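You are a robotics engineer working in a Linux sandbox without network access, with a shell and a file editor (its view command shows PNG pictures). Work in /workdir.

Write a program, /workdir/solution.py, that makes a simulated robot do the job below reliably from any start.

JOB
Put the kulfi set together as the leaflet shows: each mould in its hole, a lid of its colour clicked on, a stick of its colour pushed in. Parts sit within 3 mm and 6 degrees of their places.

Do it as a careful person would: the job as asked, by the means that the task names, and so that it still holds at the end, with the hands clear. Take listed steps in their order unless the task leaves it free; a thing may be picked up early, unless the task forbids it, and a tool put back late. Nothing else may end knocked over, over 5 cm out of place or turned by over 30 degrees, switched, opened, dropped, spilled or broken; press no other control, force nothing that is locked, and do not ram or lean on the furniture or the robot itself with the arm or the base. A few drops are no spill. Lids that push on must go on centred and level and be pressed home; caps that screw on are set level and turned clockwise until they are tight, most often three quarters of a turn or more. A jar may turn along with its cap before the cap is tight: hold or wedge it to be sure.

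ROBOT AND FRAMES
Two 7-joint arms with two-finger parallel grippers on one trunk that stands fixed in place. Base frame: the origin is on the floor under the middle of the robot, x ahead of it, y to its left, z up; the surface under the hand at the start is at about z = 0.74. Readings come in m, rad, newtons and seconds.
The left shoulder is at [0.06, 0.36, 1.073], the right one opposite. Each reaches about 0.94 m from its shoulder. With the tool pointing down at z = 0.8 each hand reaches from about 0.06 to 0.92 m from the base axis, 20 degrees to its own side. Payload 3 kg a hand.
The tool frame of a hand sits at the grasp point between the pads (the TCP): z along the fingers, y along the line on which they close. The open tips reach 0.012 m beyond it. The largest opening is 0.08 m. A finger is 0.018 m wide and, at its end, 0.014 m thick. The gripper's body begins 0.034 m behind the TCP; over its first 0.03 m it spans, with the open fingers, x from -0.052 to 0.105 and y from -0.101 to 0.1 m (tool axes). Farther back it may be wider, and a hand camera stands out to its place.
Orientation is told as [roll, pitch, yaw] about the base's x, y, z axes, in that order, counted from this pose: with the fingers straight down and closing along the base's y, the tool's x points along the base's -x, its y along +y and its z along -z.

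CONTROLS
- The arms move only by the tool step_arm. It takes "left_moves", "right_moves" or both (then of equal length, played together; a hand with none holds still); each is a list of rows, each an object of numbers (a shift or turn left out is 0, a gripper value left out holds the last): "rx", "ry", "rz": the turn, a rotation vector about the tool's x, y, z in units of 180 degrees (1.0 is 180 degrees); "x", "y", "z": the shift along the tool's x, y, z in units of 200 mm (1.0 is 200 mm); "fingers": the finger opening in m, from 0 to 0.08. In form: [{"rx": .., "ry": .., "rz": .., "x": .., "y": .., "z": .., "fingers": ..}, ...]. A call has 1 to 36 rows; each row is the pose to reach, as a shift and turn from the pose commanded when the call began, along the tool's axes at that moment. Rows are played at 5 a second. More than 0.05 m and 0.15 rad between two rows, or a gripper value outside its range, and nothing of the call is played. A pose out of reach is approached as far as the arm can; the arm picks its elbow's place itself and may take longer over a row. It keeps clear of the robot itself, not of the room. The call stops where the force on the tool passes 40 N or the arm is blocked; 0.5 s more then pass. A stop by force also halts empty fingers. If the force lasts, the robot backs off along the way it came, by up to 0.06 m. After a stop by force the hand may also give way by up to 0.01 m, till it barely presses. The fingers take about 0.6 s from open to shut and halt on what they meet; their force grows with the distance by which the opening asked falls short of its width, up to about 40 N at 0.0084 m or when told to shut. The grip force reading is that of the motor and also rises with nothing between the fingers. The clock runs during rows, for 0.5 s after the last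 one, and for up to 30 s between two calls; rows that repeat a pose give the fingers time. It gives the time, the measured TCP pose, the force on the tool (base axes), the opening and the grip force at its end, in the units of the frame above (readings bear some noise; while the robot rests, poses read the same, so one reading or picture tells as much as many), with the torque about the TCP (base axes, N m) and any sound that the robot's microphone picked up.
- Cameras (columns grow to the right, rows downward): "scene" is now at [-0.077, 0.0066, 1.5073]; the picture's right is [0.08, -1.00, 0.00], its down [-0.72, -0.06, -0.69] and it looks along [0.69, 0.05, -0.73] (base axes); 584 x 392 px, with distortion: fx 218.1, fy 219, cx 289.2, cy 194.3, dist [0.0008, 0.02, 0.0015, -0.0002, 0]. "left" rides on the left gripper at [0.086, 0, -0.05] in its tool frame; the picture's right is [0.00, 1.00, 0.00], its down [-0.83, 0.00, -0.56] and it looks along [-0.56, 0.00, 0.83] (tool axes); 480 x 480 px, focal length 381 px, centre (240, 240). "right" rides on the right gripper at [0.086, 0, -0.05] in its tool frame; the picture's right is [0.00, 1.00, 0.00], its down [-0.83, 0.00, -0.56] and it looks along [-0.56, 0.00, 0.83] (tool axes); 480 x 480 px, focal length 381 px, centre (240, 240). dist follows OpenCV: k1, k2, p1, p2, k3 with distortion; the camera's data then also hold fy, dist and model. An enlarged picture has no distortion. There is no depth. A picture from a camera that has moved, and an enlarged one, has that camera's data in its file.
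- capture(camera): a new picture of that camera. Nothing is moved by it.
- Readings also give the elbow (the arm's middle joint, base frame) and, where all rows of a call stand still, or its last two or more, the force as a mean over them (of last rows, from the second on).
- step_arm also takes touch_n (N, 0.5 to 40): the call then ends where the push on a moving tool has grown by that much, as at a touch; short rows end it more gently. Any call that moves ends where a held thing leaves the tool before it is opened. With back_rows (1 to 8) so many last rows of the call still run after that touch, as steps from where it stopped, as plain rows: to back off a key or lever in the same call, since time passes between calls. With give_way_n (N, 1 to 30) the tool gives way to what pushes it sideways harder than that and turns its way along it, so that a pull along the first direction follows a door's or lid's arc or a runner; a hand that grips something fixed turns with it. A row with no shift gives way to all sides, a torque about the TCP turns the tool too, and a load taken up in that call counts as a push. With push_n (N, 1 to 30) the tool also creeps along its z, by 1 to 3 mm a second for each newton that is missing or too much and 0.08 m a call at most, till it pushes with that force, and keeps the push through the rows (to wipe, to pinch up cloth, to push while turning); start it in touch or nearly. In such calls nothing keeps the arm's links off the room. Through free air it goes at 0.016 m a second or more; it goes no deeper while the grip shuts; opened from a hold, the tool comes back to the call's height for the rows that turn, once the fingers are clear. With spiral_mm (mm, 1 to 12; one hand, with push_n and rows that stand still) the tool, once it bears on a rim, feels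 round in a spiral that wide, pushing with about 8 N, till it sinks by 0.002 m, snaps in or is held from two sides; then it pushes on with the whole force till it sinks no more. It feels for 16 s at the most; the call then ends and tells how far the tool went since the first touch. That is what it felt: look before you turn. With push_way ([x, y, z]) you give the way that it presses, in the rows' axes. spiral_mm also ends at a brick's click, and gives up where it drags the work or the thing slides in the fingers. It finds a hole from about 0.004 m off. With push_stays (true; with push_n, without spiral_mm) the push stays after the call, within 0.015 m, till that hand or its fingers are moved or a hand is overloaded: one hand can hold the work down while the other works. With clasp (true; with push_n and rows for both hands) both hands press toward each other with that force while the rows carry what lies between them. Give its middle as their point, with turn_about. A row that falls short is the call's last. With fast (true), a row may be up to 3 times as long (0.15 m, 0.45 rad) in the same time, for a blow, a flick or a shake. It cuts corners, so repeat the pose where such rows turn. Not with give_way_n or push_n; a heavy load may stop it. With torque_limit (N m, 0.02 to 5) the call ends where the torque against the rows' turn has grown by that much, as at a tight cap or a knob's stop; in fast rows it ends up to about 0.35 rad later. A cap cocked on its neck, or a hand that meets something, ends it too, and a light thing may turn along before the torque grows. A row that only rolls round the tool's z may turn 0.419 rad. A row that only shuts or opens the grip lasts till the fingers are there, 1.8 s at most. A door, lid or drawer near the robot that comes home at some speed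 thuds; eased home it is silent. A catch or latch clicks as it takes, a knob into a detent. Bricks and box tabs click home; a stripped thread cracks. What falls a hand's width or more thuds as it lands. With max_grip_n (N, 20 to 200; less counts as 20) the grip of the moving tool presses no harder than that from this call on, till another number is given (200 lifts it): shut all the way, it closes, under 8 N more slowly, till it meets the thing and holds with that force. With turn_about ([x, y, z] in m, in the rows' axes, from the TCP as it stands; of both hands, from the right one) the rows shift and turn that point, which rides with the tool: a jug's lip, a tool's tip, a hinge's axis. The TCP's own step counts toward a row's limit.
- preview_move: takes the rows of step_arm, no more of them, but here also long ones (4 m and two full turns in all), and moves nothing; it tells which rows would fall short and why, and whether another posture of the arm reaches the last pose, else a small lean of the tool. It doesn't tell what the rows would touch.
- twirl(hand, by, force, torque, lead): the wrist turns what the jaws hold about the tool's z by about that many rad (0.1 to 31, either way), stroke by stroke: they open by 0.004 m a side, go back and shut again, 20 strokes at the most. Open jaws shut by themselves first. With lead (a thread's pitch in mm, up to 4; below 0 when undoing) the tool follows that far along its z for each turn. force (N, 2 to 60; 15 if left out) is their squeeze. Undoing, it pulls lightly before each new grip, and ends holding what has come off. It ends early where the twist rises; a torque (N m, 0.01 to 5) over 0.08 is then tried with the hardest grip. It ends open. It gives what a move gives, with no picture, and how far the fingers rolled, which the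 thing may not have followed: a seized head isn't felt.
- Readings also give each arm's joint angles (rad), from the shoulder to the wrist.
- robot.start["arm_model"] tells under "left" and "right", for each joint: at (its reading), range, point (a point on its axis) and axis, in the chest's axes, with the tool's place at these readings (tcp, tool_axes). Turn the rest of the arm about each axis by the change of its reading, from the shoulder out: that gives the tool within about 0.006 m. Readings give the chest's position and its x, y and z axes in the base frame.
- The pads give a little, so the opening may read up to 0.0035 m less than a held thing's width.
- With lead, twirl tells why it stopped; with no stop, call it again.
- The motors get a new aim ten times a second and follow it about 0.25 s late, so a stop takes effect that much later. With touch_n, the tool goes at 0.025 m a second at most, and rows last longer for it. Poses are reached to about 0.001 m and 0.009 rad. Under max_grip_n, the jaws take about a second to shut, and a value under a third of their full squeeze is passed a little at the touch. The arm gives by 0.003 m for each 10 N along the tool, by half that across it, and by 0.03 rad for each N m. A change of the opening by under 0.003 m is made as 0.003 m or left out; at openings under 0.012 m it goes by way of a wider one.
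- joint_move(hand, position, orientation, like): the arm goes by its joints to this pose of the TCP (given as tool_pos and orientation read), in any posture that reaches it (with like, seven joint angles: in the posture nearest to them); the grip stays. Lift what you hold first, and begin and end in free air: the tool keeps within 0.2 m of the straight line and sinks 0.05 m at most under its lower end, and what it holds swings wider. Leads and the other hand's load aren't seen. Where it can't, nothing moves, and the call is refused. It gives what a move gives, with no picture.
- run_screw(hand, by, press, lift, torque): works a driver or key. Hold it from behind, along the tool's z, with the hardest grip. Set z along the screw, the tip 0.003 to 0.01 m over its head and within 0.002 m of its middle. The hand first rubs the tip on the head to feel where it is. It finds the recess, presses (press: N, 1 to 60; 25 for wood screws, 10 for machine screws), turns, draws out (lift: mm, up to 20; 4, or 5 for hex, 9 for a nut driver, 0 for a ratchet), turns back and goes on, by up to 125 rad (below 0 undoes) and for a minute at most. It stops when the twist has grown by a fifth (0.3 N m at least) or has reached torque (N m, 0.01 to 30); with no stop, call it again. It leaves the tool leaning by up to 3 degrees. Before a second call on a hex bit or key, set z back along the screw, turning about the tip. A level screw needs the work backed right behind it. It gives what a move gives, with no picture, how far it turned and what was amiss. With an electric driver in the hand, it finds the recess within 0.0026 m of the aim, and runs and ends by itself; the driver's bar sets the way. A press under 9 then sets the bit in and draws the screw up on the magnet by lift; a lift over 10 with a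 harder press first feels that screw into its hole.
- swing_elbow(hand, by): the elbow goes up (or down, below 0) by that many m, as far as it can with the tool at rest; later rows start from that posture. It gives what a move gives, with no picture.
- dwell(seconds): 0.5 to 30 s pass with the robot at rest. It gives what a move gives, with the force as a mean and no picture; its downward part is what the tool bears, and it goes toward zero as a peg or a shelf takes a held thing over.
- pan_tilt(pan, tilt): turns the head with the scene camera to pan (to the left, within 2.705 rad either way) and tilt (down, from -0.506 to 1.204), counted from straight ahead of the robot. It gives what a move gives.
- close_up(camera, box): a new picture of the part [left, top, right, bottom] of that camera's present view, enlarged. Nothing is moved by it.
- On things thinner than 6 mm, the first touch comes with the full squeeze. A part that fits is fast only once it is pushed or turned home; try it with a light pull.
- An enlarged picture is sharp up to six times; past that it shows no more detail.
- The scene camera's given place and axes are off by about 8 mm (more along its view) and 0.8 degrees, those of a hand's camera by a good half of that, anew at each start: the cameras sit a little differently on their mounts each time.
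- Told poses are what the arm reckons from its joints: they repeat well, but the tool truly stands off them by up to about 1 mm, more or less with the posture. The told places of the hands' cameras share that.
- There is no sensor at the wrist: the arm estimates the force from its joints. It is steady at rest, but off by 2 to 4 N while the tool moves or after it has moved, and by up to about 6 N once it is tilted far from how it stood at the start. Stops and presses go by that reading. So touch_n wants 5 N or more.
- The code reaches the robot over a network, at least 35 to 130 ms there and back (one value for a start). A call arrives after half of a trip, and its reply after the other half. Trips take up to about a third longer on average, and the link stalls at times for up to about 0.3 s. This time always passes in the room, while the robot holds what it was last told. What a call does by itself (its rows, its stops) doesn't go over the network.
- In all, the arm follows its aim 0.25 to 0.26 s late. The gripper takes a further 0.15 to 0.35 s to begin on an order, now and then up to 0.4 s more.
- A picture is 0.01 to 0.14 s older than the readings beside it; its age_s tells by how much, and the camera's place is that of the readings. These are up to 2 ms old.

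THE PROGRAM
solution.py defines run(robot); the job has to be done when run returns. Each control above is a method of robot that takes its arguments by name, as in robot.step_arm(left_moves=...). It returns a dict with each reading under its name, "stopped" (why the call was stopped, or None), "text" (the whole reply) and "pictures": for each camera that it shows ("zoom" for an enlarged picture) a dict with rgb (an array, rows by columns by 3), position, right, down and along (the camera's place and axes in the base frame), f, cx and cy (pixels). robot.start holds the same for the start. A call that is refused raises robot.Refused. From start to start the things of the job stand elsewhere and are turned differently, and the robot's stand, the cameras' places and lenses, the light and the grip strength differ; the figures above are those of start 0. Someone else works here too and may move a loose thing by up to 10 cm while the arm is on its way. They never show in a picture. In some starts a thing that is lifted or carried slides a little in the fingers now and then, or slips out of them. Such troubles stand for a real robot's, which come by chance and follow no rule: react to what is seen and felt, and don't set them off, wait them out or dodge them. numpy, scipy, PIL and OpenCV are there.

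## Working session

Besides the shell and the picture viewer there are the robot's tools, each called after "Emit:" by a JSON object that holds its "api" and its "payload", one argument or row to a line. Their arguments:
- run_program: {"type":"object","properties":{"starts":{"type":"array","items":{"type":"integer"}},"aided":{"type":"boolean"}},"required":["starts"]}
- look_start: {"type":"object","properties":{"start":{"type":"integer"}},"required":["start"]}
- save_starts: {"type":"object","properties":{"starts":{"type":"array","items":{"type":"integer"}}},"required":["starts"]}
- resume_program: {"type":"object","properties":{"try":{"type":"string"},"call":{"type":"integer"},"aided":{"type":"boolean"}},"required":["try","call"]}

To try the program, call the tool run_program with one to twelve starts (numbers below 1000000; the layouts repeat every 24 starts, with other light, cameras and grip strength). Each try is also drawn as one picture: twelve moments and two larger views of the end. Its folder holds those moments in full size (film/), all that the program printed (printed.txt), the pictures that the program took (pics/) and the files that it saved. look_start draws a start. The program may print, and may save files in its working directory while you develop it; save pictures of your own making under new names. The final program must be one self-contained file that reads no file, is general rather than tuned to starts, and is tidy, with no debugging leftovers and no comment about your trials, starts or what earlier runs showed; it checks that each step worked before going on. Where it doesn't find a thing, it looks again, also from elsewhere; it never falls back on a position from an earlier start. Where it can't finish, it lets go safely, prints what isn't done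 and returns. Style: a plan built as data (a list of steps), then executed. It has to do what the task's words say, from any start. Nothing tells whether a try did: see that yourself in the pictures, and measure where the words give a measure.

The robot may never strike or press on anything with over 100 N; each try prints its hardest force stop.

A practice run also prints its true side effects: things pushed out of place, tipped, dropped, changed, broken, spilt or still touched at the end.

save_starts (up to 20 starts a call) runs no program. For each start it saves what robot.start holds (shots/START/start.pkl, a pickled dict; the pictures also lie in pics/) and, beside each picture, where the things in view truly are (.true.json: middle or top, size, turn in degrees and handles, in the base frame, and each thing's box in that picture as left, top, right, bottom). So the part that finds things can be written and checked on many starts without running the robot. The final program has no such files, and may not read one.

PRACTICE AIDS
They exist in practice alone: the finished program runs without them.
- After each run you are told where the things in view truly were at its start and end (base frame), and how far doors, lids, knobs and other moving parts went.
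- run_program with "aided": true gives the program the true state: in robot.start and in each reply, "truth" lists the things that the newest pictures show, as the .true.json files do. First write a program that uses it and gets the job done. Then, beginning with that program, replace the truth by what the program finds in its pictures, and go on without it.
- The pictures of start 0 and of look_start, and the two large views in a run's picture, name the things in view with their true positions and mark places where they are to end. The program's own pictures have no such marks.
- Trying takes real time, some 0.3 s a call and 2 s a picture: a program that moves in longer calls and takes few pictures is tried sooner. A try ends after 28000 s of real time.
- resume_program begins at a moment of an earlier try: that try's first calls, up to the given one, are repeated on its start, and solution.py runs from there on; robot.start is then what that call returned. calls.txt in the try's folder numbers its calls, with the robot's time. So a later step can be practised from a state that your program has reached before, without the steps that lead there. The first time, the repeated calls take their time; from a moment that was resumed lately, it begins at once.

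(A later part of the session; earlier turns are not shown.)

Emit:
{"api": "run_program", "payload": {
  "starts": [224,225,226,227,228,229,230,231,232,233,234,235]
}}

```text
start 224: the program ran to its end; ended at 843 s after 483 calls; force stops 0; side effects: none; picture: runs/060_start224/film.png
truly, at the start (base frame, m): kulfi stand middle [0.778, 0.086, 0.765], turned 54.0 degrees; red mould middle [0.772, 0.362, 0.78], turned -24.0 degrees; red stick middle [0.501, 0.101, 0.791], turned -91.0 degrees; yellow mould middle [0.515, 0.434, 0.78], turned 86.0 degrees; yellow stick middle [0.502, 0.236, 0.791], turned -91.0 degrees; green mould middle [0.67, 0.511, 0.78], turned 70.0 degrees; green stick middle [0.5, 0.056, 0.791], turned -91.0 degrees; blue mould middle [0.579, 0.069, 0.78], turned -36.0 degrees; blue stick middle [0.501, 0.146, 0.791], turned -91.0 degrees; pink mould middle [0.779, 0.279, 0.78], turned -140.0 degrees; pink stick middle [0.5, 0.011, 0.791], turned -91.0 degrees; purple mould middle [0.635, 0.281, 0.78], turned -83.0 degrees; purple stick middle [0.502, 0.191, 0.791], turned -91.0 degrees; red lid middle [0.639, -0.183, 0.749], turned -93.0 degrees; yellow lid middle [0.849, -0.1, 0.749], turned 51.0 degrees; green lid middle [0.764, -0.244, 0.749], turned -145.0 degrees
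truly, at the end (base frame, m): kulfi stand middle [0.689, 0.054, 0.765], turned 94.0 degrees; red mould middle [0.718, 0.127, 0.788], turned -45.0 degrees; red stick middle [0.719, 0.127, 0.826], turned -70.0 degrees; yellow mould middle [0.724, 0.056, 0.788], turned 59.0 degrees; yellow stick middle [0.724, 0.056, 0.826], turned -100.0 degrees; green mould middle [0.729, -0.013, 0.788], turned 29.0 degrees; green stick middle [0.729, -0.013, 0.826], turned -80.0 degrees; blue mould middle [0.648, 0.121, 0.788], turned -65.0 degrees; blue stick middle [0.649, 0.121, 0.826], turned -91.0 degrees; pink mould middle [0.654, 0.052, 0.788], turned -140.0 degrees; pink stick middle [0.654, 0.051, 0.826], turned -81.0 degrees; purple mould middle [0.658, -0.018, 0.788], turned -84.0 degrees; purple stick middle [0.658, -0.019, 0.826], turned -102.0 degrees; red lid middle [0.718, 0.127, 0.829], turned -84.0 degrees; yellow lid middle [0.724, 0.056, 0.829], turned 94.0 degrees; green lid middle [0.729, -0.013, 0.829], turned 156.0 degrees
fit the green lid: the green lid is not where it was
The kulfi set is put together.

start 225: the program ran to its end; ended at 755 s after 443 calls; force stops 0; side effects: none; picture: runs/060_start225/film.png
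truly, at the start (base frame, m): kulfi stand middle [0.69, 0.075, 0.765], turned 91.0 degrees; red mould middle [0.689, 0.261, 0.78], turned 158.0 degrees; red stick middle [0.507, 0.067, 0.791], turned -89.0 degrees; yellow mould middle [0.527, 0.28, 0.78], turned -6.0 degrees; yellow stick middle [0.505, 0.202, 0.791], turned -89.0 degrees; green mould middle [0.837, 0.457, 0.78], turned 169.0 degrees; green stick middle [0.508, 0.022, 0.791], turned -89.0 degrees; blue mould middle [0.623, 0.425, 0.78], turned 15.0 degrees; blue stick middle [0.506, 0.112, 0.791], turned -89.0 degrees; pink mould middle [0.787, 0.261, 0.78], turned -52.0 degrees; pink stick middle [0.509, -0.023, 0.791], turned -89.0 degrees; purple mould middle [0.483, 0.49, 0.78], turned 20.0 degrees; purple stick middle [0.506, 0.157, 0.791], turned -89.0 degrees; red lid middle [0.798, -0.292, 0.749], turned 72.0 degrees; yellow lid middle [0.612, -0.131, 0.749], turned 73.0 degrees; green lid middle [0.776, -0.095, 0.749], turned 147.0 degrees
truly, at the end (base frame, m): kulfi stand middle [0.645, 0.044, 0.765], turned 91.0 degrees; red mould middle [0.679, 0.115, 0.788], turned 132.0 degrees; red stick middle [0.68, 0.115, 0.826], turned -79.0 degrees; yellow mould middle [0.68, 0.045, 0.788], turned -25.0 degrees; yellow stick middle [0.68, 0.045, 0.826], turned -99.0 degrees; green mould middle [0.682, -0.025, 0.788], turned 129.0 degrees; green stick middle [0.683, -0.025, 0.826], turned -89.0 degrees; blue mould middle [0.609, 0.114, 0.788], turned 5.0 degrees; blue stick middle [0.609, 0.114, 0.826], turned -90.0 degrees; pink mould middle [0.609, 0.043, 0.788], turned -49.0 degrees; pink stick middle [0.609, 0.043, 0.826], turned -99.0 degrees; purple mould middle [0.611, -0.027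, 0.788], turned -2.0 degrees; purple stick middle [0.611, -0.027, 0.826], turned -100.0 degrees; red lid middle [0.679, 0.115, 0.829], turned 65.0 degrees; yellow lid middle [0.68, 0.045, 0.829], turned 34.0 degrees; green lid middle [0.682, -0.025, 0.829], turned -174.0 degrees
The kulfi set is put together.

start 226: the program ran to its end; ended at 820 s after 464 calls; force stops 0; side effects: none; picture: runs/060_start226/film.png
truly, at the start (base frame, m): kulfi stand middle [0.726, 0.086, 0.765], turned -11.0 degrees; red mould middle [0.628, 0.444, 0.78], turned 178.0 degrees; red stick middle [0.499, 0.083, 0.791], turned -93.0 degrees; yellow mould middle [0.589, 0.364, 0.78], turned 114.0 degrees; yellow stick middle [0.507, 0.218, 0.791], turned -93.0 degrees; green mould middle [0.773, 0.231, 0.78], turned -126.0 degrees; green stick middle [0.497, 0.038, 0.791], turned -93.0 degrees; blue mould middle [0.68, 0.281, 0.78], turned -150.0 degrees; blue stick middle [0.502, 0.128, 0.791], turned -93.0 degrees; pink mould middle [0.773, 0.34, 0.78], turned -173.0 degrees; pink stick middle [0.494, -0.006, 0.791], turned -93.0 degrees; purple mould middle [0.497, 0.369, 0.78], turned 74.0 degrees; purple stick middle [0.505, 0.173, 0.791], turned -93.0 degrees; red lid middle [0.704, -0.144, 0.749], turned -1.0 degrees; yellow lid middle [0.554, -0.313, 0.749], turned 135.0 degrees; green lid middle [0.618, -0.135, 0.749], turned -128.0 degrees
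truly, at the end (base frame, m): kulfi stand middle [0.666, 0.026, 0.765], turned -21.0 degrees; red mould middle [0.613, 0.082, 0.788], turned 149.0 degrees; red stick middle [0.613, 0.082, 0.826], turned -83.0 degrees; yellow mould middle [0.679, 0.058, 0.788], turned 84.0 degrees; yellow stick middle [0.679, 0.057, 0.826], turned -103.0 degrees; green mould middle [0.744, 0.034, 0.788], turned -141.0 degrees; green stick middle [0.745, 0.034, 0.826], turned -83.0 degrees; blue mould middle [0.588, 0.018, 0.788], turned -169.0 degrees; blue stick middle [0.588, 0.018, 0.826], turned -104.0 degrees; pink mould middle [0.654, -0.007, 0.788], turned 167.0 degrees; pink stick middle [0.655, -0.007, 0.826], turned -83.0 degrees; purple mould middle [0.72, -0.032, 0.788], turned 33.0 degrees; purple stick middle [0.72, -0.033, 0.826], turned -106.0 degrees; red lid middle [0.613, 0.082, 0.829], turned 58.0 degrees; yellow lid middle [0.679, 0.058, 0.829], turned -155.0 degrees; green lid middle [0.744, 0.034, 0.829], turned -54.0 degrees
The kulfi set is put together.

start 227: the program ran to its end; ended at 1017 s after 543 calls; force stops 0; side effects: none; picture: runs/060_start227/film.png
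truly, at the start (base frame, m): kulfi stand middle [0.803, -0.052, 0.765], turned 24.0 degrees; red mould middle [0.636, 0.276, 0.78], turned -92.0 degrees; red stick middle [0.605, 0.049, 0.791], turned -87.0 degrees; yellow mould middle [0.72, 0.212, 0.78], turned -124.0 degrees; yellow stick middle [0.598, 0.184, 0.791], turned -87.0 degrees; green mould middle [0.913, 0.354, 0.78], turned 117.0 degrees; green stick middle [0.608, 0.004, 0.791], turned -87.0 degrees; blue mould middle [0.717, 0.314, 0.78], turned -88.0 degrees; blue stick middle [0.603, 0.094, 0.791], turned -87.0 degrees; pink mould middle [0.688, 0.128, 0.78], turned -130.0 degrees; pink stick middle [0.61, -0.041, 0.791], turned -87.0 degrees; purple mould middle [0.807, 0.219, 0.78], turned 32.0 degrees; purple stick middle [0.601, 0.139, 0.791], turned -87.0 degrees; red lid middle [0.606, -0.397, 0.749], turned 50.0 degrees; yellow lid middle [0.692, -0.375, 0.749], turned 50.0 degrees; green lid middle [0.899, 0.103, 0.749], turned 79.0 degrees
truly, at the end (base frame, m): kulfi stand middle [0.73, -0.023, 0.765], turned 93.0 degrees; red mould middle [0.761, 0.049, 0.788], turned -122.0 degrees; red stick middle [0.762, 0.049, 0.826], turned -96.0 degrees; yellow mould middle [0.765, -0.022, 0.788], turned -123.0 degrees; yellow stick middle [0.765, -0.022, 0.826], turned -116.0 degrees; green mould middle [0.768, -0.09, 0.788], turned 74.0 degrees; green stick middle [0.768, -0.09, 0.826], turned -96.0 degrees; blue mould middle [0.691, 0.045, 0.788], turned -92.0 degrees; blue stick middle [0.691, 0.044, 0.826], turned -87.0 degrees; pink mould middle [0.696, -0.024, 0.788], turned -160.0 degrees; pink stick middle [0.696, -0.025, 0.826], turned -87.0 degrees; purple mould middle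 [0.698, -0.095, 0.788], turned 61.0 degrees; purple stick middle [0.698, -0.095, 0.826], turned -107.0 degrees; red lid middle [0.761, 0.049, 0.829], turned 63.0 degrees; yellow lid middle [0.765, -0.022, 0.829], turned 63.0 degrees; green lid middle [0.768, -0.09, 0.829], turned 66.0 degrees
draw the stand into reach: the green lid had to be pushed
The kulfi set is put together.

start 228: the program ran to its end; ended at 881 s after 474 calls; force stops 0; side effects: none; picture: runs/060_start228/film.png
truly, at the start (base frame, m): kulfi stand middle [0.784, 0.088, 0.765], turned -78.0 degrees; red mould middle [0.795, 0.295, 0.78], turned 37.0 degrees; red stick middle [0.509, 0.142, 0.791], turned -83.0 degrees; yellow mould middle [0.52, 0.356, 0.78], turned 19.0 degrees; yellow stick middle [0.492, 0.276, 0.791], turned -83.0 degrees; green mould middle [0.684, 0.356, 0.78], turned 111.0 degrees; green stick middle [0.514, 0.097, 0.791], turned -83.0 degrees; blue mould middle [0.656, 0.457, 0.78], turned -139.0 degrees; blue stick middle [0.503, 0.186, 0.791], turned -83.0 degrees; pink mould middle [0.628, 0.237, 0.78], turned 13.0 degrees; pink stick middle [0.52, 0.053, 0.791], turned -83.0 degrees; purple mould middle [0.766, 0.492, 0.78], turned 66.0 degrees; purple stick middle [0.497, 0.231, 0.791], turned -83.0 degrees; red lid middle [0.639, -0.154, 0.749], turned -111.0 degrees; yellow lid middle [0.551, -0.284, 0.749], turned 6.0 degrees; green lid middle [0.548, -0.15, 0.749], turned 151.0 degrees
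truly, at the end (base frame, m): kulfi stand middle [0.695, -0.017, 0.765], turned -108.0 degrees; red mould middle [0.75, 0.039, 0.788], turned 17.0 degrees; red stick middle [0.75, 0.038, 0.826], turned -82.0 degrees; yellow mould middle [0.729, -0.028, 0.788], turned -21.0 degrees; yellow stick middle [0.73, -0.028, 0.826], turned -104.0 degrees; green mould middle [0.707, -0.094, 0.788], turned 120.0 degrees; green stick middle [0.708, -0.095, 0.826], turned -102.0 degrees; blue mould middle [0.684, 0.061, 0.788], turned -169.0 degrees; blue stick middle [0.684, 0.06, 0.826], turned -82.0 degrees; pink mould middle [0.662, -0.006, 0.788], turned 4.0 degrees; pink stick middle [0.662, -0.007, 0.826], turned -83.0 degrees; purple mould middle [0.641, -0.073, 0.788], turned 26.0 degrees; purple stick middle [0.641, -0.074, 0.826], turned -104.0 degrees; red lid middle [0.75, 0.039, 0.829], turned -163.0 degrees; yellow lid middle [0.729, -0.028, 0.829], turned 66.0 degrees; green lid middle [0.707, -0.094, 0.829], turned 107.0 degrees
The kulfi set is put together.

start 229: the program ran to its end; ended at 935 s after 511 calls; force stops 0; side effects: none; picture: runs/060_start229/film.png
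truly, at the start (base frame, m): kulfi stand middle [0.778, 0.214, 0.765], turned 73.0 degrees; red mould middle [0.685, 0.027, 0.78], turned 102.0 degrees; red stick middle [0.525, -0.02, 0.791], turned -96.0 degrees; yellow mould middle [0.633, -0.085, 0.78], turned -124.0 degrees; yellow stick middle [0.539, 0.114, 0.791], turned -96.0 degrees; green mould middle [0.523, 0.469, 0.78], turned 119.0 degrees; green stick middle [0.521, -0.065, 0.791], turned -96.0 degrees; blue mould middle [0.592, 0.395, 0.78], turned -5.0 degrees; blue stick middle [0.53, 0.025, 0.791], turned -96.0 degrees; pink mould middle [0.593, 0.301, 0.78], turned 49.0 degrees; pink stick middle [0.516, -0.109, 0.791], turned -96.0 degrees; purple mould middle [0.749, 0.41, 0.78], turned -74.0 degrees; purple stick middle [0.534, 0.07, 0.791], turned -96.0 degrees; red lid middle [0.677, -0.387, 0.749], turned -154.0 degrees; yellow lid middle [0.895, -0.19, 0.749], turned -133.0 degrees; green lid middle [0.757, -0.206, 0.749], turned -17.0 degrees
truly, at the end (base frame, m): kulfi stand middle [0.659, 0.064, 0.765], turned 93.0 degrees; red mould middle [0.69, 0.136, 0.788], turned 71.0 degrees; red stick middle [0.691, 0.136, 0.826], turned -76.0 degrees; yellow mould middle [0.694, 0.066, 0.788], turned -133.0 degrees; yellow stick middle [0.694, 0.065, 0.826], turned -97.0 degrees; green mould middle [0.698, -0.004, 0.788], turned 79.0 degrees; green stick middle [0.699, -0.004, 0.826], turned -77.0 degrees; blue mould middle [0.621, 0.132, 0.788], turned -56.0 degrees; blue stick middle [0.621, 0.133, 0.826], turned -45.0 degrees; pink mould middle [0.624, 0.062, 0.788], turned -3.0 degrees; pink stick middle [0.624, 0.062, 0.826], turned -76.0 degrees; purple mould middle [0.628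, -0.008, 0.788], turned -85.0 degrees; purple stick middle [0.628, -0.008, 0.826], turned -96.0 degrees; red lid middle [0.69, 0.136, 0.829], turned -144.0 degrees; yellow lid middle [0.694, 0.066, 0.829], turned 168.0 degrees; green lid middle [0.698, -0.004, 0.829], turned -26.0 degrees
fit the pink mould: the pink mould is not where it was
The kulfi set is put together.

start 230: the program ran to its end; ended at 790 s after 467 calls; force stops 0; side effects: none; picture: runs/060_start230/film.png
truly, at the start (base frame, m): kulfi stand middle [0.705, 0.05, 0.765], turned -90.0 degrees; red mould middle [0.82, 0.167, 0.78], turned -20.0 degrees; red stick middle [0.526, 0.024, 0.791], turned -92.0 degrees; yellow mould middle [0.787, 0.324, 0.78], turned -120.0 degrees; yellow stick middle [0.532, 0.159, 0.791], turned -92.0 degrees; green mould middle [0.671, 0.203, 0.78], turned -22.0 degrees; green stick middle [0.525, -0.021, 0.791], turned -92.0 degrees; blue mould middle [0.529, 0.413, 0.78], turned 73.0 degrees; blue stick middle [0.528, 0.069, 0.791], turned -92.0 degrees; pink mould middle [0.559, 0.281, 0.78], turned 23.0 degrees; pink stick middle [0.523, -0.066, 0.791], turned -92.0 degrees; purple mould middle [0.637, 0.378, 0.78], turned 140.0 degrees; purple stick middle [0.53, 0.114, 0.791], turned -92.0 degrees; red lid middle [0.529, -0.389, 0.749], turned 129.0 degrees; yellow lid middle [0.483, -0.182, 0.749], turned 93.0 degrees; green lid middle [0.636, -0.295, 0.749], turned -84.0 degrees
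truly, at the end (base frame, m): kulfi stand middle [0.676, 0.035, 0.765], turned -70.0 degrees; red mould middle [0.685, 0.112, 0.788], turned -41.0 degrees; red stick middle [0.686, 0.112, 0.826], turned -82.0 degrees; yellow mould middle [0.71, 0.048, 0.788], turned -146.0 degrees; yellow stick middle [0.71, 0.047, 0.826], turned -94.0 degrees; green mould middle [0.733, -0.019, 0.788], turned -52.0 degrees; green stick middle [0.734, -0.019, 0.826], turned -81.0 degrees; blue mould middle [0.62, 0.09, 0.788], turned 6.0 degrees; blue stick middle [0.621, 0.09, 0.826], turned -82.0 degrees; pink mould middle [0.644, 0.023, 0.788], turned -34.0 degrees; pink stick middle [0.644, 0.022, 0.826], turned -82.0 degrees; purple mould middle [0.667, -0.043, 0.788], turned 71.0 degrees; purple stick middle [0.667, -0.044, 0.826], turned -103.0 degrees; red lid middle [0.685, 0.112, 0.829], turned 57.0 degrees; yellow lid middle [0.71, 0.048, 0.829], turned 85.0 degrees; green lid middle [0.733, -0.019, 0.829], turned -64.0 degrees
The kulfi set is put together.

start 231: the program ran to its end; ended at 728 s after 428 calls; force stops 0; side effects: none; picture: runs/060_start231/film.png
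truly, at the start (base frame, m): kulfi stand middle [0.761, 0.035, 0.765], turned 175.0 degrees; red mould middle [0.664, 0.287, 0.78], turned 179.0 degrees; red stick middle [0.553, 0.121, 0.791], turned -83.0 degrees; yellow mould middle [0.667, 0.487, 0.78], turned -114.0 degrees; yellow stick middle [0.538, 0.255, 0.791], turned -83.0 degrees; green stick middle [0.558, 0.076, 0.791], turned -83.0 degrees; blue mould middle [0.752, 0.573, 0.78], turned -180.0 degrees; blue stick middle [0.548, 0.166, 0.791], turned -83.0 degrees; pink mould middle [0.735, 0.303, 0.78], turned -156.0 degrees; pink stick middle [0.564, 0.031, 0.791], turned -83.0 degrees; purple mould middle [0.862, 0.273, 0.78], turned -49.0 degrees; purple stick middle [0.543, 0.21, 0.791], turned -83.0 degrees; red lid middle [0.803, -0.394, 0.749], turned -128.0 degrees; yellow lid middle [0.627, -0.146, 0.749], turned 98.0 degrees; green lid middle [0.838, -0.252, 0.749], turned 27.0 degrees; blue lid middle [0.717, -0.18, 0.749], turned 25.0 degrees
truly, at the end (base frame, m): kulfi stand middle [0.686, 0.02, 0.765], turned 85.0 degrees; red mould middle [0.728, 0.087, 0.788], turned 150.0 degrees; red stick middle [0.728, 0.086, 0.826], turned -83.0 degrees; yellow mould middle [0.721, 0.016, 0.788], turned -153.0 degrees; yellow stick middle [0.722, 0.016, 0.826], turned -94.0 degrees; green mould middle [0.716, -0.053, 0.788], turned 175.0 degrees; green stick middle [0.716, -0.054, 0.826], turned -83.0 degrees; blue mould middle [0.658, 0.092, 0.788], turned 150.0 degrees; blue stick middle [0.658, 0.092, 0.826], turned -83.0 degrees; pink mould middle [0.651, 0.023, 0.788], turned -165.0 degrees; pink stick middle [0.651, 0.022, 0.826], turned -73.0 degrees; purple mould middle [0.646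, -0.047, 0.788], turned -60.0 degrees; purple stick middle [0.646, -0.047, 0.826], turned -104.0 degrees; red lid middle [0.728, 0.087, 0.829], turned -128.0 degrees; yellow lid middle [0.721, 0.016, 0.829], turned 79.0 degrees; green lid middle [0.716, -0.053, 0.829], turned 28.0 degrees
The kulfi set is put together.

start 232: the program ran to its end; ended at 816 s after 467 calls; force stops 0; side effects: none; picture: runs/060_start232/film.png
truly, at the start (base frame, m): kulfi stand middle [0.805, 0.171, 0.765], turned -14.0 degrees; red mould middle [0.518, 0.199, 0.78], turned 55.0 degrees; red stick middle [0.602, 0.075, 0.791], turned -90.0 degrees; yellow mould middle [0.753, 0.448, 0.78], turned 176.0 degrees; yellow stick middle [0.601, 0.21, 0.791], turned -90.0 degrees; green mould middle [0.831, 0.359, 0.78], turned -44.0 degrees; green stick middle [0.602, 0.03, 0.791], turned -90.0 degrees; blue mould middle [0.623, 0.41, 0.78], turned 25.0 degrees; blue stick middle [0.602, 0.12, 0.791], turned -90.0 degrees; pink mould middle [0.938, 0.469, 0.78], turned 137.0 degrees; pink stick middle [0.602, -0.015, 0.791], turned -90.0 degrees; purple mould middle [0.727, 0.625, 0.78], turned -72.0 degrees; purple stick middle [0.601, 0.165, 0.791], turned -90.0 degrees; red lid middle [0.872, -0.263, 0.749], turned 156.0 degrees; yellow lid middle [0.639, -0.215, 0.749], turned 164.0 degrees; green lid middle [0.743, -0.02, 0.749], turned 50.0 degrees
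truly, at the end (base frame, m): kulfi stand middle [0.731, 0.022, 0.765], turned -83.0 degrees; red mould middle [0.758, 0.094, 0.788], turned 35.0 degrees; red stick middle [0.759, 0.095, 0.826], turned -89.0 degrees; yellow mould middle [0.765, 0.026, 0.788], turned 146.0 degrees; yellow stick middle [0.765, 0.026, 0.826], turned -80.0 degrees; green mould middle [0.773, -0.044, 0.788], turned -66.0 degrees; green stick middle [0.774, -0.044, 0.826], turned -109.0 degrees; blue mould middle [0.689, 0.087, 0.788], turned 16.0 degrees; blue stick middle [0.689, 0.087, 0.826], turned -90.0 degrees; pink mould middle [0.696, 0.017, 0.788], turned 96.0 degrees; pink stick middle [0.697, 0.017, 0.826], turned -79.0 degrees; purple mould middle [0.704, -0.052, 0.788], turned -92.0 degrees; purple stick middle [0.704, -0.053, 0.826], turned -109.0 degrees; red lid middle [0.758, 0.094, 0.829], turned 177.0 degrees; yellow lid middle [0.765, 0.026, 0.829], turned 153.0 degrees; green lid middle [0.773, -0.044, 0.829], turned 45.0 degrees
The kulfi set is put together.

start 233: the program ran to its end; ended at 905 s after 493 calls; force stops 0; side effects: none; picture: runs/060_start233/film.png
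truly, at the start (base frame, m): kulfi stand middle [0.773, 0.044, 0.765], turned -117.0 degrees; red mould middle [0.717, 0.45, 0.78], turned -32.0 degrees; red stick middle [0.488, -0.055, 0.791], turned -88.0 degrees; yellow mould middle [0.563, 0.299, 0.78], turned -24.0 degrees; yellow stick middle [0.483, 0.08, 0.791], turned -88.0 degrees; green mould middle [0.585, 0.092, 0.78], turned -16.0 degrees; green stick middle [0.49, -0.1, 0.791], turned -88.0 degrees; blue mould middle [0.644, 0.262, 0.78], turned -120.0 degrees; blue stick middle [0.487, -0.01, 0.791], turned -88.0 degrees; pink mould middle [0.815, 0.356, 0.78], turned 159.0 degrees; pink stick middle [0.491, -0.145, 0.791], turned -88.0 degrees; purple mould middle [0.686, 0.347, 0.78], turned 81.0 degrees; purple stick middle [0.485, 0.035, 0.791], turned -88.0 degrees; red lid middle [0.522, -0.348, 0.749], turned -169.0 degrees; yellow lid middle [0.831, -0.395, 0.749], turned -81.0 degrees; green lid middle [0.579, -0.045, 0.749], turned -108.0 degrees
truly, at the end (base frame, m): kulfi stand middle [0.699, -0.001, 0.765], turned -98.0 degrees; red mould middle [0.743, 0.063, 0.788], turned -63.0 degrees; red stick middle [0.743, 0.062, 0.826], turned -68.0 degrees; yellow mould middle [0.734, -0.006, 0.788], turned 12.0 degrees; yellow stick middle [0.735, -0.006, 0.826], turned -108.0 degrees; green mould middle [0.724, -0.076, 0.788], turned -15.0 degrees; green stick middle [0.725, -0.076, 0.826], turned -98.0 degrees; blue mould middle [0.673, 0.073, 0.788], turned -80.0 degrees; blue stick middle [0.674, 0.072, 0.826], turned -88.0 degrees; pink mould middle [0.665, 0.003, 0.788], turned 148.0 degrees; pink stick middle [0.665, 0.003, 0.826], turned -77.0 degrees; purple mould middle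 [0.655, -0.066, 0.788], turned 21.0 degrees; purple stick middle [0.655, -0.066, 0.826], turned -108.0 degrees; red lid middle [0.743, 0.063, 0.829], turned 178.0 degrees; yellow lid middle [0.734, -0.006, 0.829], turned -81.0 degrees; green lid middle [0.724, -0.076, 0.829], turned 23.0 degrees
fit the yellow mould: the yellow mould is not where it was
The kulfi set is put together.

start 234: the program ran to its end; ended at 823 s after 471 calls; force stops 0; side effects: none; picture: runs/060_start234/film.png
truly, at the start (base frame, m): kulfi stand middle [0.721, 0.14, 0.765], turned -95.0 degrees; red mould middle [0.591, 0.409, 0.78], turned 84.0 degrees; red stick middle [0.539, 0.07, 0.791], turned -89.0 degrees; yellow mould middle [0.791, 0.31, 0.78], turned -120.0 degrees; yellow stick middle [0.536, 0.205, 0.791], turned -89.0 degrees; green mould middle [0.709, 0.369, 0.78], turned -24.0 degrees; green stick middle [0.54, 0.025, 0.791], turned -89.0 degrees; blue mould middle [0.785, 0.458, 0.78], turned 29.0 degrees; blue stick middle [0.538, 0.115, 0.791], turned -89.0 degrees; pink mould middle [0.658, 0.499, 0.78], turned -173.0 degrees; pink stick middle [0.541, -0.02, 0.791], turned -89.0 degrees; purple mould middle [0.564, 0.288, 0.78], turned -136.0 degrees; purple stick middle [0.537, 0.16, 0.791], turned -89.0 degrees; red lid middle [0.636, -0.113, 0.749], turned 14.0 degrees; yellow lid middle [0.554, -0.118, 0.749], turned 89.0 degrees; green lid middle [0.777, -0.059, 0.749], turned -24.0 degrees
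truly, at the end (base frame, m): kulfi stand middle [0.661, 0.067, 0.765], turned -85.0 degrees; red mould middle [0.691, 0.139, 0.788], turned 65.0 degrees; red stick middle [0.692, 0.139, 0.826], turned -69.0 degrees; yellow mould middle [0.696, 0.07, 0.788], turned -142.0 degrees; yellow stick middle [0.696, 0.07, 0.826], turned -89.0 degrees; green mould middle [0.702, -0.001, 0.788], turned -55.0 degrees; green stick middle [0.703, -0.001, 0.826], turned -79.0 degrees; blue mould middle [0.621, 0.133, 0.788], turned 19.0 degrees; blue stick middle [0.621, 0.133, 0.826], turned -90.0 degrees; pink mould middle [0.627, 0.064, 0.788], turned 167.0 degrees; pink stick middle [0.627, 0.064, 0.826], turned -60.0 degrees; purple mould middle [0.631, -0.006, 0.788], turned -77.0 degrees; purple stick middle [0.632, -0.005, 0.826], turned -99.0 degrees; red lid middle [0.691, 0.139, 0.829], turned -5.0 degrees; yellow lid middle [0.696, 0.07, 0.829], turned 78.0 degrees; green lid middle [0.702, -0.001, 0.829], turned -74.0 degrees
fit the purple mould: the purple mould is not where it was
The kulfi set is put together.

start 235: the program ran to its end; ended at 747 s after 435 calls; force stops 0; side effects: none; picture: runs/060_start235/film.png
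truly, at the start (base frame, m): kulfi stand middle [0.727, 0.094, 0.765], turned -115.0 degrees; red mould middle [0.49, 0.263, 0.78], turned -127.0 degrees; red stick middle [0.515, 0.029, 0.791], turned -94.0 degrees; yellow mould middle [0.645, 0.314, 0.78], turned -116.0 degrees; yellow stick middle [0.525, 0.164, 0.791], turned -94.0 degrees; green mould middle [0.575, 0.388, 0.78], turned 124.0 degrees; green stick middle [0.512, -0.015, 0.791], turned -94.0 degrees; blue mould middle [0.722, 0.401, 0.78], turned -58.0 degrees; blue stick middle [0.519, 0.074, 0.791], turned -94.0 degrees; pink mould middle [0.569, 0.305, 0.78], turned 30.0 degrees; pink stick middle [0.508, -0.06, 0.791], turned -94.0 degrees; purple mould middle [0.794, 0.356, 0.78], turned 67.0 degrees; purple stick middle [0.522, 0.119, 0.791], turned -94.0 degrees; red lid middle [0.629, -0.238, 0.749], turned -69.0 degrees; yellow lid middle [0.849, -0.415, 0.749], turned 116.0 degrees; green lid middle [0.711, -0.386, 0.749], turned 36.0 degrees
truly, at the end (base frame, m): kulfi stand middle [0.653, 0.02, 0.765], turned -105.0 degrees; red mould middle [0.705, 0.077, 0.788], turned -140.0 degrees; red stick middle [0.706, 0.078, 0.826], turned -84.0 degrees; yellow mould middle [0.687, 0.01, 0.788], turned -139.0 degrees; yellow stick middle [0.687, 0.01, 0.826], turned -97.0 degrees; green mould middle [0.668, -0.058, 0.788], turned 85.0 degrees; green stick middle [0.668, -0.058, 0.826], turned -94.0 degrees; blue mould middle [0.638, 0.097, 0.788], turned -89.0 degrees; blue stick middle [0.638, 0.097, 0.826], turned -84.0 degrees; pink mould middle [0.62, 0.029, 0.788], turned 18.0 degrees; pink stick middle [0.62, 0.029, 0.826], turned -83.0 degrees; purple mould middle [0.6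, -0.038, 0.788], turned 42.0 degrees; purple stick middle [0.601, -0.038, 0.826], turned -105.0 degrees; red lid middle [0.705, 0.077, 0.829], turned -93.0 degrees; yellow lid middle [0.687, 0.01, 0.829], turned -136.0 degrees; green lid middle [0.668, -0.058, 0.829], turned 25.0 degrees
The kulfi set is put together.
```

```bash
cd /workdir; cmp solution.py dev/solution_v13.py && echo same; ls -d runs/06*; cat dev/ends.py; python dev/ends.py 060 3
```

```text
same
runs/060_start224
runs/060_start225
runs/060_start226
runs/060_start227
runs/060_start228
runs/060_start229
runs/060_start230
runs/060_start231
runs/060_start232
runs/060_start233
runs/060_start234
runs/060_start235
# montage of the last close picture(s) of each run with a prefix
import sys,glob,numpy as np
from PIL import Image,ImageDraw
runs=sorted(glob.glob(f'/workdir/runs/{sys.argv[1]}_start*'))
W=400; im=Image.new('RGB',(W*4,W*((len(runs)+3)//4)))
for k,r in enumerate(runs):
    p=sorted(glob.glob(r+'/pics/*.png')+glob.glob(r+'/pics/*.jpg'))[-int(sys.argv[2])]
    t=Image.open(p).convert('RGB').resize((W,W)); ImageDraw.Draw(t).text((4,4),r.split('/')[-1],fill='yellow')
    im.paste(t,(k%4*W,k//4*W))
im.save('/workdir/pics/ends.png')
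```

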